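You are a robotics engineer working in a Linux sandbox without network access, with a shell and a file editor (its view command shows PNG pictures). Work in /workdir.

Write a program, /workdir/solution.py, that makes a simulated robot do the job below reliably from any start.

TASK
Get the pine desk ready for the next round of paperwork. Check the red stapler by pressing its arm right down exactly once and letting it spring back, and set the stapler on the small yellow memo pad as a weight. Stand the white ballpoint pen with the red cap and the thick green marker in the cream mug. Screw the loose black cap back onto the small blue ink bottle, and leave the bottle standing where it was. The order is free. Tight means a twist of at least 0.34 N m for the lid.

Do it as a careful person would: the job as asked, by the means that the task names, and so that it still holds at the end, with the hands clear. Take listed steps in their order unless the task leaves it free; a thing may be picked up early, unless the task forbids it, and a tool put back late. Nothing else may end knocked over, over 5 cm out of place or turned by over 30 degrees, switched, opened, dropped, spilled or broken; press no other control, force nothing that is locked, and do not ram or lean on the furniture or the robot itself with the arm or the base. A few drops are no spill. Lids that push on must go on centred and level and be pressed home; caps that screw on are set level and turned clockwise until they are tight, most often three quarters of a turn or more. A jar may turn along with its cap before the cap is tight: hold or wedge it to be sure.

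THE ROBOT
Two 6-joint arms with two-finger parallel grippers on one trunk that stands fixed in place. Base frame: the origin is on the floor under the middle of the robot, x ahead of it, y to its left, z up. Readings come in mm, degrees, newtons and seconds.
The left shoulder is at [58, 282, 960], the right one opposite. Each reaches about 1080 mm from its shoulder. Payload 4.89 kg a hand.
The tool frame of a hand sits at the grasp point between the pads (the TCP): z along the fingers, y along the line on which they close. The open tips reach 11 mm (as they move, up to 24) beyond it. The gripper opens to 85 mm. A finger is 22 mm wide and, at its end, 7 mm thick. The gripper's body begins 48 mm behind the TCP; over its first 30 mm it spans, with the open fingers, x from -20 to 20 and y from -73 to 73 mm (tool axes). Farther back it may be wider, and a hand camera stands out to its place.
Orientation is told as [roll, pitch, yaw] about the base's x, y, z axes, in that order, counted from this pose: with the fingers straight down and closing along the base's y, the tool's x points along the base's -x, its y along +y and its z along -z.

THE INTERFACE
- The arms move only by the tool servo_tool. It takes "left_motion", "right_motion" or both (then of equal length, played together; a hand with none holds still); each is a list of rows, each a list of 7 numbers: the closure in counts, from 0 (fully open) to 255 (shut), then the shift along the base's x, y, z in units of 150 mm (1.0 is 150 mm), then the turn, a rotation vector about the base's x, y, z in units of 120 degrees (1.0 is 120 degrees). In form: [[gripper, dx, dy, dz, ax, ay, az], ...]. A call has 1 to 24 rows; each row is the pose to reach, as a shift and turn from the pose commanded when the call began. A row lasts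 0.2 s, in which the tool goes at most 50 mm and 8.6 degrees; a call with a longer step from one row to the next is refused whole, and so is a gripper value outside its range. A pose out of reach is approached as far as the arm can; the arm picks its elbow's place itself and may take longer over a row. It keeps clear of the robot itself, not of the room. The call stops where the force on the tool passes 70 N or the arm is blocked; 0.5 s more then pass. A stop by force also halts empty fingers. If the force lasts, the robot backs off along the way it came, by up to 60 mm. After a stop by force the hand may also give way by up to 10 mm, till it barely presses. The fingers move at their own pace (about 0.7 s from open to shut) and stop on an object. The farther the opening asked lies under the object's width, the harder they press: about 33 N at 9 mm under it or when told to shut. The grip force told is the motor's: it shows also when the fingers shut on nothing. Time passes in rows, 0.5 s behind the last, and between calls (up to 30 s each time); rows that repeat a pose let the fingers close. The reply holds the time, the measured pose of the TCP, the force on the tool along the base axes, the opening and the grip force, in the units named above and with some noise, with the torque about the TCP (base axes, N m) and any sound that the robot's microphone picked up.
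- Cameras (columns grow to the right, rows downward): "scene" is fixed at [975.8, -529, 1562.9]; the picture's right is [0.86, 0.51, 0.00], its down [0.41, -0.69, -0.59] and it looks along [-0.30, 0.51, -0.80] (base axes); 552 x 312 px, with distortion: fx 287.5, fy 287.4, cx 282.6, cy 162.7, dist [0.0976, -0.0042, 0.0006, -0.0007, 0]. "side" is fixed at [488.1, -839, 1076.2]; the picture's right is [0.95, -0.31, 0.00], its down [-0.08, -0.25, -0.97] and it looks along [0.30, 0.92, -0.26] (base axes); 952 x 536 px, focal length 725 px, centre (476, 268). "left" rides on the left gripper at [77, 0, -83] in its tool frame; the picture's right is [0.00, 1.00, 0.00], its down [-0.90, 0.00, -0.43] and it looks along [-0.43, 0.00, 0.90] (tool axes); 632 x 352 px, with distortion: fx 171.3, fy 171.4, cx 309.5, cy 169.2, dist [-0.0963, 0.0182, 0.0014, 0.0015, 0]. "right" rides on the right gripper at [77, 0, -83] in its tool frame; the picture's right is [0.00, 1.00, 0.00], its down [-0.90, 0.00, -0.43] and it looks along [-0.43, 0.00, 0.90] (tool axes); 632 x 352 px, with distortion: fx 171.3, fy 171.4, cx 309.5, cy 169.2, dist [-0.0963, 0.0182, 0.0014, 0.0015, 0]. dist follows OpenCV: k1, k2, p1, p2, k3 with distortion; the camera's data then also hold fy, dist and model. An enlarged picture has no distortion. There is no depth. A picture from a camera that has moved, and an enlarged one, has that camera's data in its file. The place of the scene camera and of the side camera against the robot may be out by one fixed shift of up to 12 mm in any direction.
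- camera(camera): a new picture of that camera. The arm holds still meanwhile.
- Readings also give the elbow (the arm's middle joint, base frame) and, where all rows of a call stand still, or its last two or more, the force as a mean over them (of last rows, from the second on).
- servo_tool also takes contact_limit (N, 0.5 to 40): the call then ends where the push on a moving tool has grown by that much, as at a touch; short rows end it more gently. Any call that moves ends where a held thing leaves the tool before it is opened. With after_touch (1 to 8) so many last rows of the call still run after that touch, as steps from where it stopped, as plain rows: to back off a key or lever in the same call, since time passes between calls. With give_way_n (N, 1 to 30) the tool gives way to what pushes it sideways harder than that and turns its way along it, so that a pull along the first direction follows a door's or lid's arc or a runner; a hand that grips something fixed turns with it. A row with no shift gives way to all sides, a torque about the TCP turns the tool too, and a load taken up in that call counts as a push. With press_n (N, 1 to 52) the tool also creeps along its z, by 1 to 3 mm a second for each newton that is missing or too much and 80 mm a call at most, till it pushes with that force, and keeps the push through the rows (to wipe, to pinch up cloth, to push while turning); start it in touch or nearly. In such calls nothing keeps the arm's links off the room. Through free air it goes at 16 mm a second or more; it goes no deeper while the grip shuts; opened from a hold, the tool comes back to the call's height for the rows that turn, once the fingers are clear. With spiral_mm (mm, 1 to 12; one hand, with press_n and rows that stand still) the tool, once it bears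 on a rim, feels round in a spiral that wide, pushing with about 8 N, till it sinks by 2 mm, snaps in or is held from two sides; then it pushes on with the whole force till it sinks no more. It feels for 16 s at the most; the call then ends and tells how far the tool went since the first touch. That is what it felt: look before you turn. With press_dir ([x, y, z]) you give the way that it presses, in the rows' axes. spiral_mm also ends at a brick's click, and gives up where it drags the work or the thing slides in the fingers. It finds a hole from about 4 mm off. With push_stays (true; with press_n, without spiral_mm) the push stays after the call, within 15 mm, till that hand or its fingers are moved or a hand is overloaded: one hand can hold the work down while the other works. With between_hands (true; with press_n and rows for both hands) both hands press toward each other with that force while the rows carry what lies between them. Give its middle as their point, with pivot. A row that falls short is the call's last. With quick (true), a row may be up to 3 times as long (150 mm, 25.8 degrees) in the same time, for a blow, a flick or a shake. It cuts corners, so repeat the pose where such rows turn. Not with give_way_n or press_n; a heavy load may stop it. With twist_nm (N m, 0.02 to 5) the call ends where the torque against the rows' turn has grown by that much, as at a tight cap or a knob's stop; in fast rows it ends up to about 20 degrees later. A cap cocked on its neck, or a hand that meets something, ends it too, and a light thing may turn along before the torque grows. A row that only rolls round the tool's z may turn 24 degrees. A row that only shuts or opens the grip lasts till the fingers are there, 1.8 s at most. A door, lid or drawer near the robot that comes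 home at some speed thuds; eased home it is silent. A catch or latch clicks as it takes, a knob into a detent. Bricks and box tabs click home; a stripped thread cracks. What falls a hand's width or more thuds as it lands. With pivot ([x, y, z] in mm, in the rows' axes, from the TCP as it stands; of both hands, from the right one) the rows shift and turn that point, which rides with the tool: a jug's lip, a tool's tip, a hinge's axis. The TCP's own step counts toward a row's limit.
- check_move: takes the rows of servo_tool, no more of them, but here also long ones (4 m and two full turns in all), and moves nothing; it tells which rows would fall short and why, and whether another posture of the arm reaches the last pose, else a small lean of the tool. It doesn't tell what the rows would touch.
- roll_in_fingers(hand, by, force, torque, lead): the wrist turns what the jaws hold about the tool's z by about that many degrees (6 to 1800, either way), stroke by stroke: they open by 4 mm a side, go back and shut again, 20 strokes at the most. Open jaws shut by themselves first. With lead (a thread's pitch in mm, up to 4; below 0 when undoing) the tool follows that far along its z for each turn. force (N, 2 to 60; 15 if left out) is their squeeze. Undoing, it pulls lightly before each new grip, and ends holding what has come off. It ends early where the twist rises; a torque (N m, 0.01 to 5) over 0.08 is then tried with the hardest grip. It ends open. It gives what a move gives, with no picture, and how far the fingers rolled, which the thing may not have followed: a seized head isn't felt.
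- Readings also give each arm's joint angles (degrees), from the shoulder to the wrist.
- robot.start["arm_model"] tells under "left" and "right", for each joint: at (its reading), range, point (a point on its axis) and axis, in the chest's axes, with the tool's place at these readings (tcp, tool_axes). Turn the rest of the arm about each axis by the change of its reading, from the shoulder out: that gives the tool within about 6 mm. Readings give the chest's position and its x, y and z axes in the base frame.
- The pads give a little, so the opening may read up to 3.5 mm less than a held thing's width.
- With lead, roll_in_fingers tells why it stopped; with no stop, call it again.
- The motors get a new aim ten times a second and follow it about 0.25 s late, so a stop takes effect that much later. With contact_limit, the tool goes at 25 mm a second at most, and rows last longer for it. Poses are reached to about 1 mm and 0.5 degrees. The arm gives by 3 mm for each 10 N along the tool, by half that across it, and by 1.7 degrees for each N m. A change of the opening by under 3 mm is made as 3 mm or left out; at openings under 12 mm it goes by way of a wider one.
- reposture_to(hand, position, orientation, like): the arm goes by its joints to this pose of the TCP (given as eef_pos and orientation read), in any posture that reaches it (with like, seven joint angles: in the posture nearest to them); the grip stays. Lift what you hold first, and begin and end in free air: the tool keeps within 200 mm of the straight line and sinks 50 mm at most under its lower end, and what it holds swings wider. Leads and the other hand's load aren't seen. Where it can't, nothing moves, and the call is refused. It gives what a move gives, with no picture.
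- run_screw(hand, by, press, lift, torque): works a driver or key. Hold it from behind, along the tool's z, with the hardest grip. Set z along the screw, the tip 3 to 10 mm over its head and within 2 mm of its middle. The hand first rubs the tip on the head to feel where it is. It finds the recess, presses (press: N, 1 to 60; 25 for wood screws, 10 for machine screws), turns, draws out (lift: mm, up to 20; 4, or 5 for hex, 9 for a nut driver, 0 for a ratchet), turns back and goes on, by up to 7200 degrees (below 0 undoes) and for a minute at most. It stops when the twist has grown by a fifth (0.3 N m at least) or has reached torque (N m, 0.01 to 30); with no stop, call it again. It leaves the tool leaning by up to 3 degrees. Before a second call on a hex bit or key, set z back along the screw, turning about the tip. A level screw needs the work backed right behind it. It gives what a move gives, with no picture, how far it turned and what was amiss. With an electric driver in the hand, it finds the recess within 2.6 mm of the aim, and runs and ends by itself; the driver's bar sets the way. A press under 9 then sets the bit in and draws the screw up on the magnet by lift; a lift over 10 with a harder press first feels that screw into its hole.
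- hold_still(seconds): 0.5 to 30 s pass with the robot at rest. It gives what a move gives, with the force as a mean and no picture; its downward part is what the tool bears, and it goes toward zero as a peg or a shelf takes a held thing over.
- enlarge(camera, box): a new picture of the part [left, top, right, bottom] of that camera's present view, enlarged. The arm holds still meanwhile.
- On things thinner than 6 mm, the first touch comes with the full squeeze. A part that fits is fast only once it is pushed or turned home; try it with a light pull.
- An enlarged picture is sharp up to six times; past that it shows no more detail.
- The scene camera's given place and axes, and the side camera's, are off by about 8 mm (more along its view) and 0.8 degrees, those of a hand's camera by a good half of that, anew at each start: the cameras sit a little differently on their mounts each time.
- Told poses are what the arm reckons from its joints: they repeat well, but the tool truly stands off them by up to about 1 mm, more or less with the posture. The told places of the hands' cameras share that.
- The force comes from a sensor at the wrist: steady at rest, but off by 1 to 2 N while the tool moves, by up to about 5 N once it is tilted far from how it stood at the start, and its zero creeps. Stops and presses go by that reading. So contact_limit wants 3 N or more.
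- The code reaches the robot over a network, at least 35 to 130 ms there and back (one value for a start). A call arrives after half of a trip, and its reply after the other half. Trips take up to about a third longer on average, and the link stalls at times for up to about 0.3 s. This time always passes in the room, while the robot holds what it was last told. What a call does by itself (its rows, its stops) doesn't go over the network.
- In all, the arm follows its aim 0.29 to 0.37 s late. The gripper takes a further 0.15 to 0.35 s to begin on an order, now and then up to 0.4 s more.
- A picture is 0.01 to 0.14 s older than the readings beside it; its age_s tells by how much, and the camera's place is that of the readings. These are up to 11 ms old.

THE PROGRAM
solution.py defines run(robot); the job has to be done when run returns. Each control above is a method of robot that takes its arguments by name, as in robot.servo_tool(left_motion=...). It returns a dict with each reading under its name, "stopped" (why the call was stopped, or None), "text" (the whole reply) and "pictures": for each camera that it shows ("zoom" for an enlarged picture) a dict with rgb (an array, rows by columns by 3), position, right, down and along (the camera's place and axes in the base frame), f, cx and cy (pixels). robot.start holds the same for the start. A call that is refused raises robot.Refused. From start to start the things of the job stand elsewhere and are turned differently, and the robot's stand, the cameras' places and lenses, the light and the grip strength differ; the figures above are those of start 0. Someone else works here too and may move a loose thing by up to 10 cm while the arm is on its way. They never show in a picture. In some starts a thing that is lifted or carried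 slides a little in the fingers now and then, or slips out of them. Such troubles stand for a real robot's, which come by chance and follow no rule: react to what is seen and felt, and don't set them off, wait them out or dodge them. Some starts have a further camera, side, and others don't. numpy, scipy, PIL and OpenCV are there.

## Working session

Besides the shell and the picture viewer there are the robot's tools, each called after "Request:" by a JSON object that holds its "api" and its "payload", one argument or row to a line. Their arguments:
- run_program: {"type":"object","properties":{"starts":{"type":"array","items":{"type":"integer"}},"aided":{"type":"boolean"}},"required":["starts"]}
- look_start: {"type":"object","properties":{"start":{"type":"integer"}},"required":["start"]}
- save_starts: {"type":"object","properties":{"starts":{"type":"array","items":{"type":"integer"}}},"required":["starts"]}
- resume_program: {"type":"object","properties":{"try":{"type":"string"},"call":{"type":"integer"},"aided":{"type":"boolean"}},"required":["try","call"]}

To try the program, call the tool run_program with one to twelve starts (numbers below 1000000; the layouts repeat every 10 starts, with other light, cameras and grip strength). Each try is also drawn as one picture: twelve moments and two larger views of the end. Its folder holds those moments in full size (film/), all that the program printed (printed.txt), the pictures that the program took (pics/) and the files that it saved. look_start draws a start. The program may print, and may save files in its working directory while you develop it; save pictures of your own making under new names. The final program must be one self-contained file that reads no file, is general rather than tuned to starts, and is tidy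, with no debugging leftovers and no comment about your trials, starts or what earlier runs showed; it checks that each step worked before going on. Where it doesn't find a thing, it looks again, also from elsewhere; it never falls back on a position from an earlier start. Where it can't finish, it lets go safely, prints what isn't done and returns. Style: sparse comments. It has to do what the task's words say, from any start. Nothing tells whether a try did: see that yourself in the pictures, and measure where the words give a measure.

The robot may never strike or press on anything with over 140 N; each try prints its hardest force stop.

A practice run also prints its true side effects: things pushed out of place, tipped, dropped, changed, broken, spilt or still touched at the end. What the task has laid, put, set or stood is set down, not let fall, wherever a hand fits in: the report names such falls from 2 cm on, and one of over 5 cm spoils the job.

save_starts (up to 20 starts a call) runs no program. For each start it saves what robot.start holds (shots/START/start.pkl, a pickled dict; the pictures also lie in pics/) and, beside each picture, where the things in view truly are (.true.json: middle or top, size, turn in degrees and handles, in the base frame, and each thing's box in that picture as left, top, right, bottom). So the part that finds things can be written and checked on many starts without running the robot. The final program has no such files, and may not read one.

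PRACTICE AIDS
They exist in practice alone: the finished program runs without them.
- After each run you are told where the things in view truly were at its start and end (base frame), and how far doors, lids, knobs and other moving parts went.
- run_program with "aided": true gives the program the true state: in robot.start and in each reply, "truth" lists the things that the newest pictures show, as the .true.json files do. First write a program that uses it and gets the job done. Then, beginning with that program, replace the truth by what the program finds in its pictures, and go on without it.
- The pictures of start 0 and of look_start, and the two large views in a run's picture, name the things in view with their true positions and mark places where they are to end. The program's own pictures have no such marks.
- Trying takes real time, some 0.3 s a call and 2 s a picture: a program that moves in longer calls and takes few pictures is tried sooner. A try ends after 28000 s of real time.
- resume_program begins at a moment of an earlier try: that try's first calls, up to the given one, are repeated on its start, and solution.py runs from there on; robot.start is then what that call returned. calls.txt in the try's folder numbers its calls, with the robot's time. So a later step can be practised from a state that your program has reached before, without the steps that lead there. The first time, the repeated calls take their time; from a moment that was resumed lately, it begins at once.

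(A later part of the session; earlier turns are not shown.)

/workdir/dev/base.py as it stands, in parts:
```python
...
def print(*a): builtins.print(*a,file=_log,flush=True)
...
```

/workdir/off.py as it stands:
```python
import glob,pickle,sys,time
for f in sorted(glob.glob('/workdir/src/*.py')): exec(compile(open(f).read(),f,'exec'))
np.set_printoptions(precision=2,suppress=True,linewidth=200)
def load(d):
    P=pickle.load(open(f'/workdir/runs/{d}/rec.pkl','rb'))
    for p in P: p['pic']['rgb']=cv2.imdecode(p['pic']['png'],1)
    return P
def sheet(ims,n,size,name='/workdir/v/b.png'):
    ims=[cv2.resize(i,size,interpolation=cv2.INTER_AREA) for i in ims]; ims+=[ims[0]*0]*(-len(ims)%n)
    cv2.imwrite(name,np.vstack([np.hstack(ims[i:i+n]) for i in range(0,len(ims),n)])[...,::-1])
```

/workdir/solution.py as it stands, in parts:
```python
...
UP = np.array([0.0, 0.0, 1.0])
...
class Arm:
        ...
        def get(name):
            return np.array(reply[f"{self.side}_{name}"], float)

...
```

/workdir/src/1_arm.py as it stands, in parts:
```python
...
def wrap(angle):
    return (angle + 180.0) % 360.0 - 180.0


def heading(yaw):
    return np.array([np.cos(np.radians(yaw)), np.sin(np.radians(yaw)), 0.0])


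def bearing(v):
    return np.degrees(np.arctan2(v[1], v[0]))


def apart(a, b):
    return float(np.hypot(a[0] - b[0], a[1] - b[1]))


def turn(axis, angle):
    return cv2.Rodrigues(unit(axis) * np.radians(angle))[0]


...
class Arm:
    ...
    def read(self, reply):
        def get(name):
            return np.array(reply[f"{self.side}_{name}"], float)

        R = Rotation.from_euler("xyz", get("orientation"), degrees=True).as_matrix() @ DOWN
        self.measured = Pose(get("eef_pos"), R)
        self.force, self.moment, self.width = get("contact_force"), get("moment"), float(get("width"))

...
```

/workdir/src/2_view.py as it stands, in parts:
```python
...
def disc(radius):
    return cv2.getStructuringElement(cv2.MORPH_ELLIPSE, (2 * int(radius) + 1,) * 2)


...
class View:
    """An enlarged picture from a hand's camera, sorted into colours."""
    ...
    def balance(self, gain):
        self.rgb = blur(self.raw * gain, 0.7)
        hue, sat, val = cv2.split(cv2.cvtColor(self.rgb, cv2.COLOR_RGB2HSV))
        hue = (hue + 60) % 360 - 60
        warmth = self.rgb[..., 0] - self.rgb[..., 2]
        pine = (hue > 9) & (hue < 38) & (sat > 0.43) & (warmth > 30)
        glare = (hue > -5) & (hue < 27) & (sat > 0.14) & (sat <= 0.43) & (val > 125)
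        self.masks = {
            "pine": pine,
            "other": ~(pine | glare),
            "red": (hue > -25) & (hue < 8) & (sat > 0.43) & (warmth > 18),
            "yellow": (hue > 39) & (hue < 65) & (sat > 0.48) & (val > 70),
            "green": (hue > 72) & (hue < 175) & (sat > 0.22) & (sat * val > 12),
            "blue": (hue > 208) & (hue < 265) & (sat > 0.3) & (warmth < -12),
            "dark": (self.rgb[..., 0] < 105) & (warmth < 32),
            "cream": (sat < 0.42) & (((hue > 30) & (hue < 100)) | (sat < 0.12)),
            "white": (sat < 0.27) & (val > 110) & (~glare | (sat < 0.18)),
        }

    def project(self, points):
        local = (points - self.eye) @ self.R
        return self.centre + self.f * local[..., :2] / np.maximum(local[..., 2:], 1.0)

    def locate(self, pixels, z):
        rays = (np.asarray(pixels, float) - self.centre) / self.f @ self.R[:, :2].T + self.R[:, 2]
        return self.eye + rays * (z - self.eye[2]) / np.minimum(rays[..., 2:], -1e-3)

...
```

View /workdir/v/b.png

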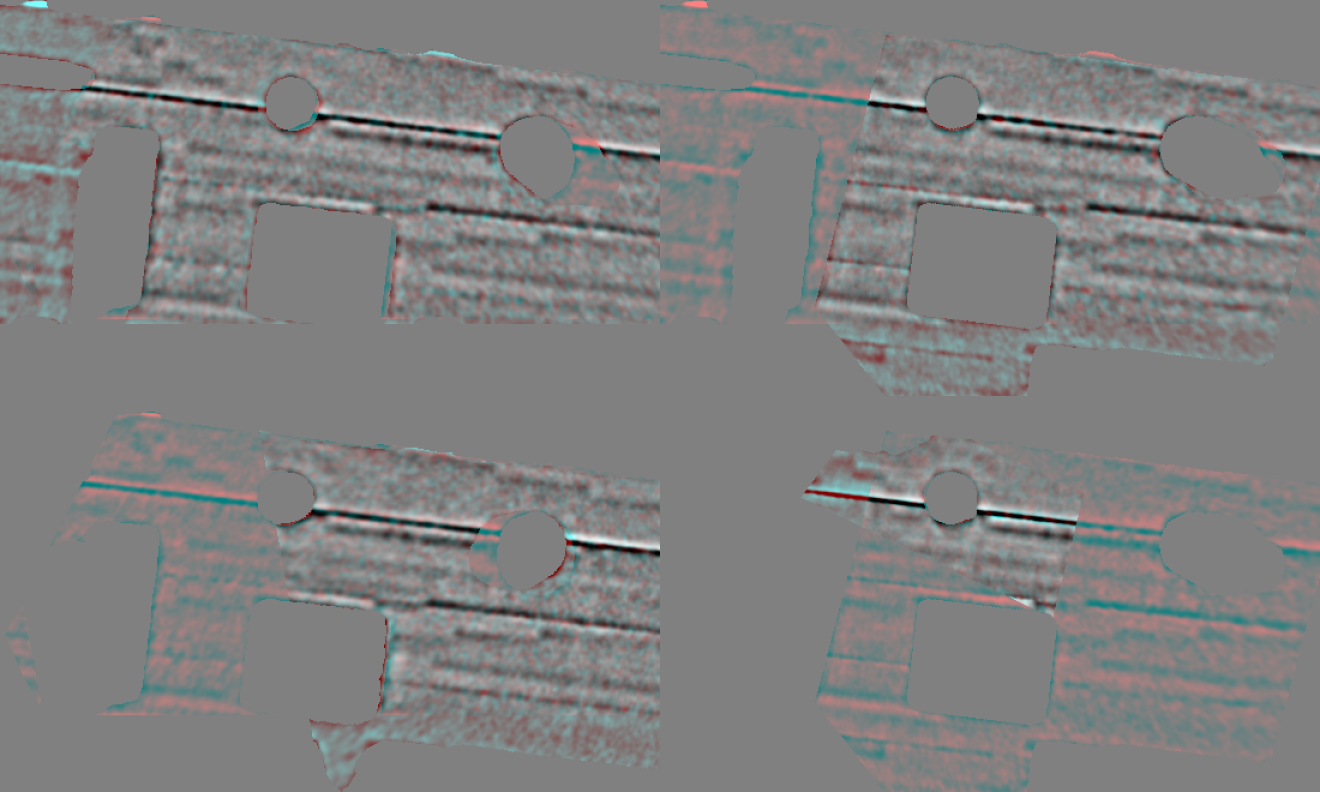

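```bash
cd /workdir; cat > src/3_things.py <<'E'


PEN_LENGTH = 138.0
MUG_HEIGHT, MUG_FLOOR, MUG_BORE = 95.0, 7.0, 35.0
BOTTLE_HEIGHT, BOTTLE_WIDTH = 53.0, 44.0
CAP_HEIGHT, CAP_WIDTH = 11.0, 30.0
PAD_HEIGHT = 8.0
STAPLER_WIDTH = 40.0

# Convex parts with their colours (None: any colour), and the colour and point by which a thing is first noticed.
Shape = namedtuple("Shape", "parts colour anchor turns least")
Thing = namedtuple("Thing", "name p R score")


def lathe(*profile):
    """Points of a round body about z, from pairs of height and radius."""
    return np.array([r * heading(a) + z * UP for z, r in profile for a in range(0, 360, 12)])


def rod(height, *profile):
    return lathe(*profile)[::2, [2, 0, 1]] + height * UP


def prism(half_width, *outline):
    return np.array([(x, y, z) for x, z in outline for y in (-half_width, half_width)], float)


def box(x0, x1, half_width, z0, z1):
    return prism(half_width, (x0, z0), (x1, z0), (x0, z1), (x1, z1))


SHAPES = {
    "stapler": Shape([(None, box(-67.5, 67.5, 20, 0, 4)), ("red", box(-66, 66, 18.5, 4, 11)),
                      ("red", box(42, 65, 17, 10, 34)),
                      ("red", prism(16, (-62, 36), (-62, 52), (-40, 56), (58, 38), (58, 22)))],
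                     "red", (0, 0, 30), 12, 0.7),
    "pad": Shape([("yellow", box(-37.5, 37.5, 50, 7, 8)), (None, box(-37.5, 37.5, 50, 0, 8))],
                 "yellow", (0, 0, 8), 12, 0.68),
    "pen": Shape([("red", rod(4.6, (-69, 2.5), (-63, 4.6), (-20, 4.6))),
                  ("white", rod(4.6, (-19, 4.2), (53, 4.2), (68, 1)))],
                 "red", (-44, 0, 5), 36, 0.5),
    "marker": Shape([("green", rod(7, (-69, 3.5), (-62, 7.2), (-18, 7.2))),
                     ("green", rod(7, (-18, 6.4), (53, 6.4), (69, 1)))],
                    "green", (-4, 0, 7), 24, 0.62),
    "mug": Shape([("other", lathe((0, 38), (95, 39))), ("cream", lathe((95, 39))),
                  ("other", prism(5.5, (39, 86), (62, 86), (77, 68), (77, 45), (60, 25), (39, 22)))],
                 "cream", (0, 0, 75), 8, 0.8),
    "bottle": Shape([("dark", lathe((28, 22), (31, 22), (41, 14.5))), ("dark", lathe((41, 12), (53, 12))),
                     (None, lathe((1, 22), (28, 22)))],
                    "blue", (0, 0, 33), 1, 0.72),
    "cap": Shape([("dark", lathe((0, 15), (11, 15)))], "dark", (0, 0, 6), 1, 0.75),
}


def points_of(thing):
    return np.vstack([points for _, points in SHAPES[thing.name].parts]) @ thing.R.T + thing.p


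def fill(size, pixels):
    hull = cv2.convexHull(np.int32(np.round(pixels * 16)))
    return cv2.fillConvexPoly(np.zeros(size, np.uint8), hull, 1, shift=4)


def match(view, thing):
    """How well the picture's colours fill the thing's outline and stop there, and how much desk lies round it."""
    parts = [(colour, view.project(points @ thing.R.T + thing.p)) for colour, points in SHAPES[thing.name].parts]
    rim = int(np.clip(5.0 * view.f / np.linalg.norm(thing.p - view.eye), 2, 16))
    pixels = np.vstack([outline for _, outline in parts])
    low, high = np.int64(pixels.min(0)) - rim - 1, np.int64(pixels.max(0)) + rim + 2
    if max(high - low) > 900:
        return 0.0, 0.0
    size, shift = tuple((high - low).tolist()), np.float32([[1, 0, -low[0]], [0, 1, -low[1]]])

    def seen(colour):
        return cv2.warpAffine(view.masks[colour].view(np.uint8), shift, size, flags=cv2.INTER_NEAREST)

    drawn = {}
    for colour, outline in parts:
        drawn[colour] = drawn.get(colour, 0) | fill(size[::-1], outline - low)
    whole = np.bitwise_or.reduce(list(drawn.values()))
    ring = cv2.dilate(whole, np.ones((2 * rim + 1,) * 2, np.uint8)) - whole
    drawn.pop(None, None)
    score, count = 1.0, cv2.countNonZero
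    for colour, inside in drawn.items():
        mask = seen(colour)
        score *= count(mask & inside) / (count(inside) + count(mask & ring) + 1e-6)
    return score ** (1 / len(drawn)), count(ring & seen("desk")) / count(ring)


def climb(value, start, scales, steps):
    """Pattern search for the highest value; returns it and where it lies."""
    at, best = np.array(start, float), value(start)
    for step in steps:
        for _ in range(6):
            was = best
            for change in np.r_[np.diag(scales), -np.diag(scales)] * step:
                trial = value(at + change) if change.any() else best
                if trial > best:
                    at, best = at + change, trial
            if best == was:
                break
    return best, at


def detect(view, name, z):
    """The best match for the thing standing at height z, or None."""
    shape = SHAPES[name]
    anchor = np.array(shape.anchor, float)

    def placed(q, score=0.0):
        return Thing(name, np.array([q[0], q[1], z]), turn(UP, q[2]), score)

    def value(q):
        return match(view, placed(q))[0]

    mask = cv2.morphologyEx(view.masks[shape.colour].view(np.uint8), cv2.MORPH_CLOSE, disc(1))
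    if name in ("mug", "cap"):
        mask = cv2.morphologyEx(mask, cv2.MORPH_OPEN, disc((18 if name == "mug" else 7) * view.f / (view.eye[2] - z)))
    _, _, stats, centres = cv2.connectedComponentsWithStats(mask)
    seeds = []
    for area, spot in zip(stats[1:, cv2.CC_STAT_AREA], view.locate(centres[1:], z + anchor[2])):
        if 60 < area * (np.linalg.norm(spot - view.eye) / view.f) ** 2 < 40000 and apart(spot, view.eye) < 500:
            seeds.append(max(([*(spot - turn(UP, yaw) @ anchor)[:2], yaw] for yaw in np.arange(0, 360, 360 / shape.turns)),
                             key=value))
    scales = [1.0, 1.0, 1.2 if shape.turns > 1 else 0.0]
    found = []
    for seed in sorted(seeds, key=value)[-3:]:
        score, q = climb(value, seed, scales, (6, 3))
        if score < shape.least - 0.15:
            continue
        flips = (0, 180) if name in ("stapler", "marker") else (0,)
        score, q = max((climb(value, q + [0, 0, flip], scales, (3, 1.5, 0.7, 0.3)) for flip in flips), key=lambda r: r[0])
        if score >= shape.least and match(view, placed(q))[1] > 0.35:
            found.append(placed(q, score))
    return max(found, key=lambda thing: thing.score, default=None)
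E
sed -i 's/            "other": ~(pine | glare),/            "other": ~(pine | glare),\n            "desk": pine | glare | yellow,/; s/^            "yellow": .*/            "yellow": yellow,/; s/^        self.masks = {/        yellow = (hue > 39) \& (hue < 65) \& (sat > 0.48) \& (val > 70)\n        self.masks = {/' src/2_view.py
cat >> off.py <<'E'
TN=dict(stapler=('stapler',90),pad=('memo pad',90),pen=('ballpoint pen',0),marker=('marker',-90),mug=('mug_top',0),bottle=('ink bottle',0),cap=('lid',0))
def true(T,n):
    t=T[TN[n][0]]; z=T['memo pad']['foot_top_z'][0]
    return Thing(n,np.array([*(t.get('centre') or t['top'])[:2],z],float),turn(UP,t['yaw']+TN[n][1]),1)
def draw(v,things,col=(0,255,255),im=None):
    im=v.raw.copy() if im is None else im
    for t in things:
        if t is None: continue
        for c,p in SHAPES[t.name].parts: cv2.polylines(im,[cv2.convexHull(np.int32(v.project(p@t.R.T+t.p)*16))],True,col,1,cv2.LINE_AA,4)
    return im
E
cat > t3.py <<'E'
from off import *
M=pickle.load(open('M.pkl','rb')); ims=[]; E={}; S={}
t0=time.time()
for s in (0,2,3,4,5,6,7,8,9):
    P=load(f'007_start{s}')
    for i,p in enumerate(P):
        m,g,z=M[s,p['side']]; v=View(p['pic'],m,g)
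        for n in SHAPES:
            if p['tag']!='survey' and not TN[n][0].startswith(p['tag']): continue
            d=detect(v,n,z); t=true(p['truth'],n)
            u=v.project(points_of(t)); inside=(u>0).all() and (u<[632,350]).all()
            if p['tag']!='survey':
                if s==2: ims.append(draw(v,[d]))
                if d is None: print('MISS',s,n,match(v,t)); continue
                E.setdefault(n,[]).append([*(d.p-t.p)[:2],wrap(bearing(d.R[:,0])-bearing(t.R[:,0]))*(SHAPES[n].turns>1),d.score])
            elif d is None:
                if inside: print('miss',s,i,n,np.array(match(v,t)))
            elif apart(d.p,t.p)>10: print('false',s,i,n,d.p-t.p,round(d.score,2))
            else: S.setdefault(n,[]).append(d.score)
for n,e in E.items(): print(n,np.array(e).T,np.percentile(S[n],[0,10,50,100]),len(S[n]))
print(time.time()-t0)
sheet(ims,3,(632,352))
E
python3 t3.py
```

```text
false 0 9 bottle [ 197.44 -646.04    2.39] 0.81
false 0 10 bottle [ 194.82 -628.11    2.39] 0.73
false 0 11 bottle [ 188.34 -612.2     2.39] 0.77
miss 0 12 marker [0.28 0.25]
false 0 12 bottle [ 200.29 -598.73    2.39] 0.72
miss 0 13 pen [0.23 0.45]
false 0 13 bottle [ 198.77 -642.57    2.39] 0.83
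false 2 0 stapler [-42.89 634.62   1.06] 0.77
miss 2 4 cap [0.72 1.  ]
false 2 12 bottle [  95.8  -663.24    3.17] 0.75
false 2 13 bottle [  97.28 -707.96    3.17] 0.82
false 3 0 stapler [ -7.99 636.95   0.38] 0.81
false 3 10 marker [-2.04 12.17  2.68] 0.71
false 3 11 mug [-3.92 14.25  2.68] 0.85
miss 3 13 pen [0.34 0.66]
false 3 13 bottle [ 126.39 -644.44    2.68] 0.86
false 4 0 stapler [-66.26 633.     1.9 ] 0.72
false 4 4 mug [169.22 567.4    1.9 ] 0.86
false 4 13 bottle [ 186.12 -719.93    0.67] 0.83
miss 5 1 pen [0.81 0.66]
false 6 0 stapler [-31.42 638.39   1.73] 0.76
false 6 12 cap [ 195.21 -412.49    1.54] 0.76
false 6 13 marker [ 8.79 -5.14  1.54] 0.88
false 6 13 bottle [  47.66 -682.41    1.54] 0.84
false 7 2 bottle [ 194.51 -673.     -0.83] 0.81
false 7 9 bottle [ 204.8  -706.38    3.14] 0.81
false 7 10 bottle [ 200.27 -693.28    3.14] 0.79
false 7 11 bottle [ 195.71 -680.9     3.14] 0.82
false 7 12 bottle [ 201.54 -675.42    3.14] 0.83
miss 7 13 pen [0.07 0.4 ]
false 7 13 bottle [ 206.57 -717.79    3.14] 0.82
false 8 4 mug [135.58 556.87   2.76] 0.85
false 8 9 mug [ -1.93 -12.06   0.11] 0.89
false 8 12 bottle [ 129.65 -526.35    0.11] 0.81
false 8 13 bottle [ 119.27 -562.38    0.11] 0.79
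false 9 0 stapler [-48.49 629.69   0.5 ] 0.72
false 9 4 mug [153.98 540.63   0.5 ] 0.8
false 9 9 marker [-9.81  2.6   1.19] 0.86
false 9 9 cap [ 197.86 -430.58    1.19] 0.76
false 9 12 bottle [  81.84 -653.41    1.19] 0.77
false 9 13 mug [ -5.34 -16.38   1.19] 0.86
false 9 13 bottle [  82.56 -681.14    1.19] 0.81
bottle [[ 0.53  0.66 -0.52 -0.69  1.41 -0.92 -0.14 -1.   -0.22]
 [ 0.12  0.61 -1.07  0.55 -0.76  0.54  0.36  0.17  0.1 ]
 [ 0.    0.    0.    0.    0.    0.   -0.    0.    0.  ]
 [ 0.98  0.98  0.99  0.98  0.98  0.98  0.97  0.98  0.99]] [0.86 0.89 0.94 0.98] 36
cap [[ 0.22  0.21 -0.06 -0.39  1.18  0.26  0.46 -0.32  0.41]
 [ 0.48  0.38 -1.11  0.05 -0.75  0.01  0.24 -0.09  0.27]
 [ 0.    0.    0.    0.    0.    0.    0.    0.    0.  ]
 [ 0.96  0.96  0.95  0.95  0.95  0.93  0.96  0.95  0.96]] [0.75 0.78 0.84 0.91] 54
pad [[ 0.61  0.94 -0.22 -1.18  0.74 -1.2   0.29 -0.13 -0.  ]
 [ 0.02  0.28 -0.02 -0.21 -0.58 -0.12 -0.03 -0.22 -0.17]
 [ 0.2  -0.6   0.16 -0.8  -0.08 -0.08 -0.28 -0.16  0.24]
 [ 0.88  0.88  0.88  0.88  0.86  0.88  0.88  0.88  0.87]] [0.7  0.83 0.85 0.87] 59
stapler [[-0.28  1.07  0.05 -0.71 -0.27 -0.09 -0.28 -0.96  0.55]
 [ 0.96  0.38  0.53  1.06  1.71  1.22  1.51  1.61  1.36]
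 [-0.64 -0.6  -0.2  -0.8   0.28 -2.24 -0.76  0.8  -0.6 ]
 [ 0.85  0.79  0.82  0.79  0.88  0.79  0.85  0.86  0.86]] [0.7  0.74 0.82 0.95] 48
pen [[-0.17 -0.38  0.27  0.7   0.09  1.48 -1.38  0.56 -0.11]
 [ 0.84  0.87  0.8   1.74 -0.33  2.72  0.98  1.05 -0.2 ]
 [ 0.2  -0.6   0.24 -0.44  0.04 -0.44  0.2  -0.64  0.24]
 [ 0.87  0.86  0.87  0.85  0.88  0.88  0.85  0.89  0.9 ]] [0.56 0.75 0.84 0.92] 46
mug [[ -1.19  -1.45  -1.8    0.11   0.6    0.06  -2.14  -0.49  -1.85]
 [  0.12   0.64  -0.29  -0.05   0.5   -0.02   0.48  -0.46  -0.52]
 [  0.2   -0.24 115.    -0.8   -0.56   0.28   1.04  -0.04   1.2 ]
 [  0.96   0.95   0.94   0.95   0.93   0.95   0.93   0.94   0.94]] [0.82 0.93 0.95 0.97] 46
marker [[ -0.14  -7.67  -0.39   2.88   1.57   1.67   3.34  -3.88  -2.96]
 [  0.86   2.88   0.9    8.08  -2.1   -0.27   3.6    0.58   0.57]
 [ -0.24  -0.4    0.24 179.88   0.64   0.6    0.4    0.28   0.4 ]
 [  0.96   0.87   0.94   0.86   0.94   0.95   0.9    0.89   0.94]] [0.64 0.71 0.89 0.95] 23
22.29481267929077
```

View /workdir/v/b.png

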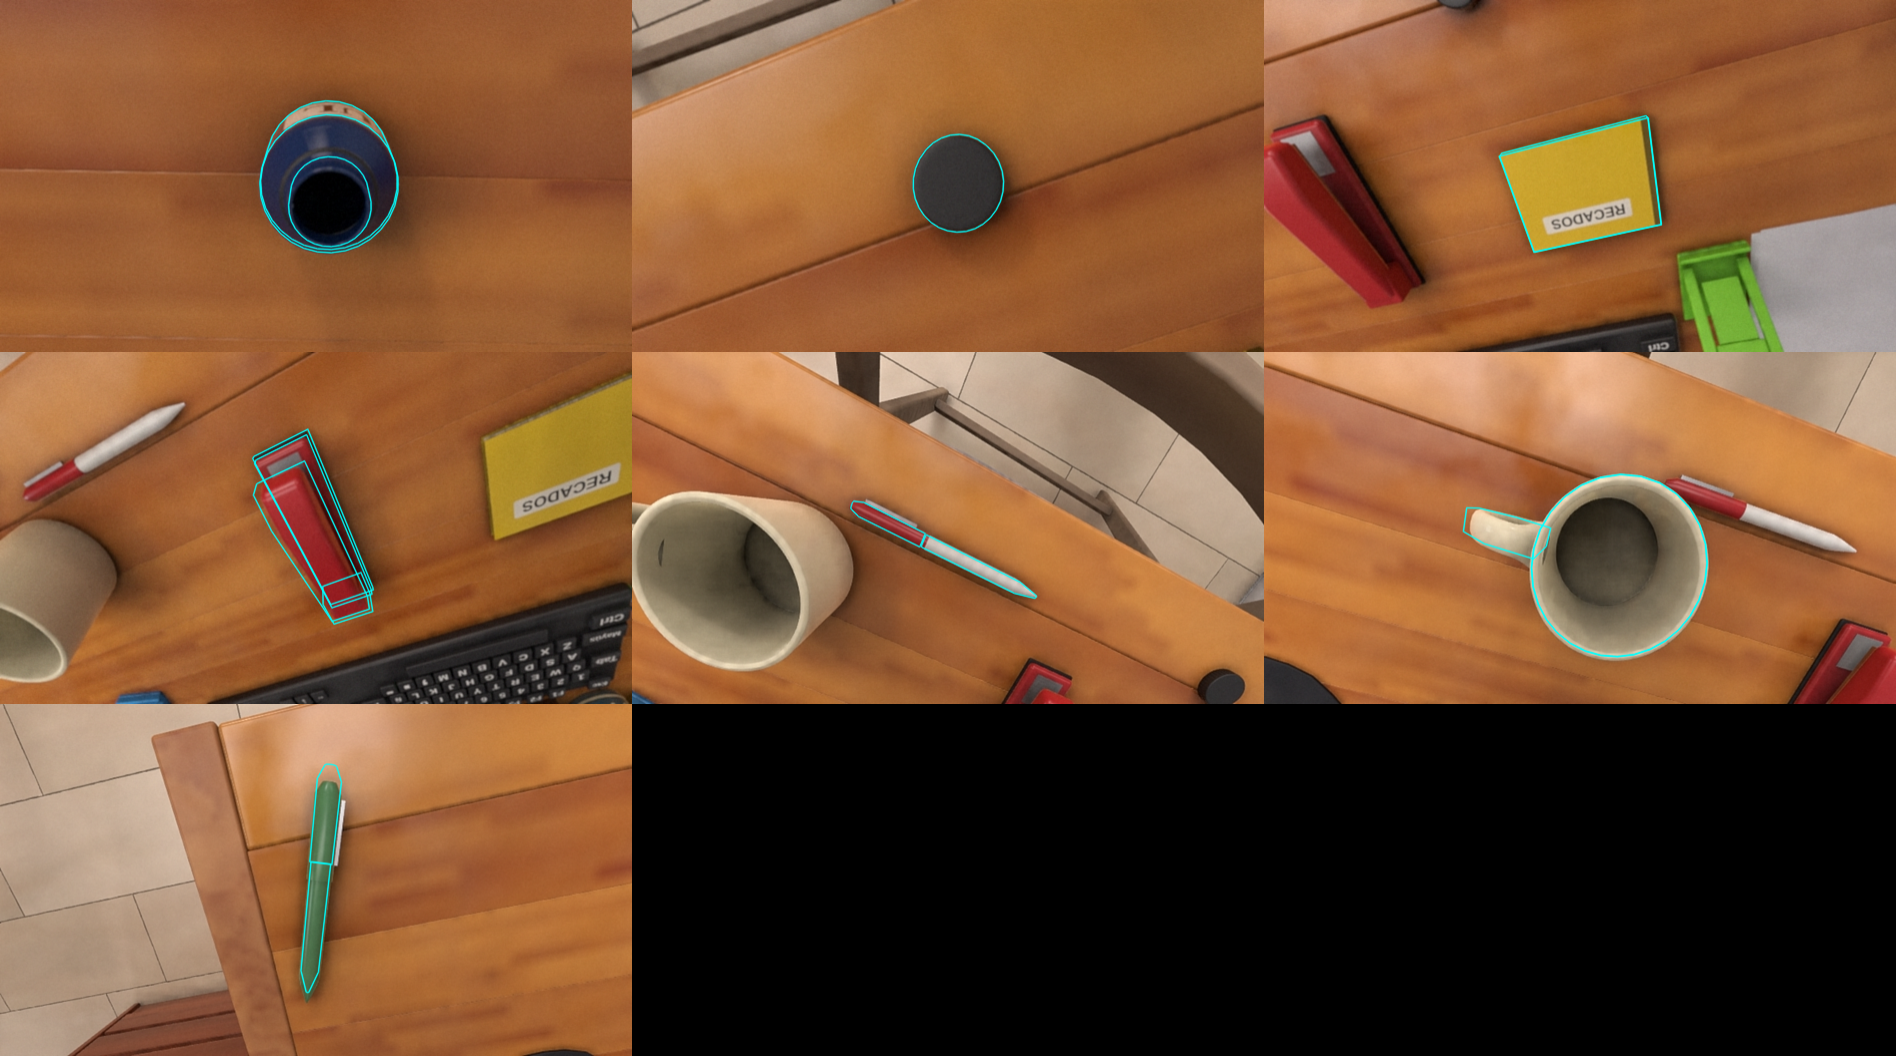

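```bash
cd /workdir; python3 - <<'E'
s=open('src/3_things.py').read()
s=s.replace('''def climb(value, start, scales, steps):
    """Pattern search for the highest value; returns it and where it lies."""''','''def climb(value, start, moves, steps):
    """Pattern search along the moves for the highest value; returns it and where it lies."""''')
s=s.replace("for change in np.r_[np.diag(scales), -np.diag(scales)] * step:","for change in np.r_[moves, -moves] * step:").replace("value(at + change) if change.any() else best","value(at + change)")
i=s.index('def detect(')
s=s[:i]+'''def detect(view, name, z):
    """The places where the view shows the thing standing at height z, best first."""
    shape = SHAPES[name]
    anchor = np.array(shape.anchor, float)

    def placed(q, score=0.0):
        return Thing(name, np.array([q[0], q[1], z]), turn(UP, q[2]), score)

    def value(q):
        return match(view, placed(q))[0]

    def refined(q, steps):
        moves = turn(UP, q[2]).T * [1, 1, 1.2]
        return climb(value, q, moves if shape.turns > 1 else moves[:2], steps)

    mask = cv2.morphologyEx(view.masks[shape.colour].view(np.uint8), cv2.MORPH_CLOSE, disc(1))
    mask = cv2.morphologyEx(mask, cv2.MORPH_OPEN, disc(shape.core * view.f / (view.eye[2] - z)))
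    _, _, stats, centres = cv2.connectedComponentsWithStats(mask)
    yaws = np.arange(0, 360, 360 / shape.turns)
    seeds = []
    for area, spot in zip(stats[1:, cv2.CC_STAT_AREA], view.locate(centres[1:], z + anchor[2])):
        if 60 < area * (np.linalg.norm(spot - view.eye) / view.f) ** 2 < 60000 and apart(spot, view.eye) < 500:
            seeds.append(max(([*(spot - turn(UP, yaw) @ anchor)[:2], yaw] for yaw in yaws), key=value))
    found = []
    for seed in sorted(seeds, key=value)[-3:]:
        score, q = refined(seed, (6, 3))
        if score < shape.least - 0.2:
            continue
        others = sorted((q + UP * yaw for yaw in yaws[1:]), key=value)[-1:]
        score, q = max((refined(start, (4, 2, 1, 0.5, 0.25)) for start in [q, *others]), key=lambda fit: fit[0])
        if score >= shape.least and match(view, placed(q))[1] > 0.35:
            found.append(placed(q, score))
    return sorted(found, key=lambda thing: -thing.score)


def detect_across(views, name, z):
    """The place of the thing on which most views agree, or None."""
    found = [thing for view in views for thing in detect(view, name, z)]

    def support(thing):
        showing = sum(view.shows(points_of(thing)).all() for view in views)
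        excess = [other.score - SHAPES[name].least for other in found if apart(other.p, thing.p) < 8]
        return sum(excess) / (max(showing, len(excess)) + 1) + 0.01 * thing.score

    return max(found, key=support, default=None)
'''
s=s.replace('# Convex parts with their colours (None: any colour), and the colour and point by which a thing is first noticed.\nShape = namedtuple("Shape", "parts colour anchor turns least")','''# parts: convex pieces with their colours (None: any). A thing is noticed by a patch of its colour that is at least
# core in radius and lies about its anchor; it is tried in so many turns and has to score at least least.
Shape = namedtuple("Shape", "parts colour core anchor turns least")''')
for a,b in (('"red", (0, 0, 30), 12, 0.7)','"red", 0, (0, 0, 30), 12, 0.7)'),('"yellow", (0,','"yellow", 0, (0,'),('"red", (-44','"red", 0, (-44'),('"green", (-4','"green", 0, (-4'),('"cream", (0, 0, 75), 8, 0.8','"cream", 18, (0, 0, 75), 16, 0.78'),('"blue", (0, 0, 33), 1, 0.72','"blue", 0, (0, 0, 33), 1, 0.7'),('"dark", (0, 0, 6), 1, 0.75','"dark", 7, (0, 0, 6), 1, 0.68'),
  ('(None, lathe((1, 22), (28, 22)))','("other", lathe((0, 20.5), (2, 22), (31, 22)))'),('np.clip(5.0 * view.f / np.linalg.norm(thing.p - view.eye), 2, 16)','np.clip(8.0 * view.f / np.linalg.norm(thing.p - view.eye), 4, 24)')):
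    assert a in s,a; s=s.replace(a,b)
open('src/3_things.py','w').write(s)
s=open('src/2_view.py').read()
s=s.replace('"dark": (self.rgb[..., 0] < 105) & (warmth < 32)','"dark": (self.rgb[..., :2].max(2) < 105) & (warmth < 38) & (val < 150)')
s=s.replace('''    def locate(self''','''    def shows(self, points):
        pixels = self.project(points)
        return ((pixels >= 0) & (pixels <= np.array(self.raw.shape[1::-1]) - 1)).all(-1)

    def locate(self''')
open('src/2_view.py','w').write(s)
E
cat > t4.py <<'E'
from off import *
M=pickle.load(open('M.pkl','rb')); D=[]
for s in (0,3,5,6,7,9):
    P=load(f'007_start{s}')
    for i,p in enumerate(P):
        m,g,z=M[s,p['side']]; v=View(p['pic'],m,g); t=true(p['truth'],'stapler')
        if v.shows(points_of(t)).all(): D.append((v,t._replace(p=np.r_[t.p[:2],z])))
def setq(q):
    SHAPES['stapler']=SHAPES['stapler']._replace(parts=[(None, box(-67.5, 67.5, 20, 0, 4)), ("red", box(-66, 66, q[0], 4, q[1])),("red", box(q[2], q[3], q[4], 10, q[5])),("red", prism(q[6], (q[7], q[8]), (q[9], q[10]), (q[11], q[12]), (58, q[13]), (58, 22)))])
def val(q): setq(q); return np.mean([match(v,t)[0] for v,t in D])
q=np.array([18.5,11,42,65,17,34,16,-62,36,-62,52,-40,56,38]); print(len(D),val(q)); print(climb(val,q,np.eye(14),(2,1)))
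# chair height by sweep over the band in front of the desk
P=load('007_start3'); V=[View(p['pic'],*M[3,p['side']][:2]) for p in P]
for a,ua,b,ub in ((1,(180,82),2,(434,98)),(2,(434,98),3,(436,176))):
    e=[(apart(V[a].locate(ua,759+h),V[b].locate(ub,759+h)),h) for h in range(0,200,2)]; h=min(e)[1]; print(min(e),V[a].locate(ua,759+h))
E
python3 t4.py
```

```text
30 0.8332491460116419
(np.float64(0.9241586747655313), array([ 16.5,   4. ,  46. ,  62. ,  14. ,  32. ,  12. , -60. ,  38. , -58. ,  51. , -38. ,  56. ,  33. ]))
(0.5581609467945926, 36) [670.15 129.44 795.  ]
(0.8887696821160815, 24) [668.18 133.93 783.  ]
```

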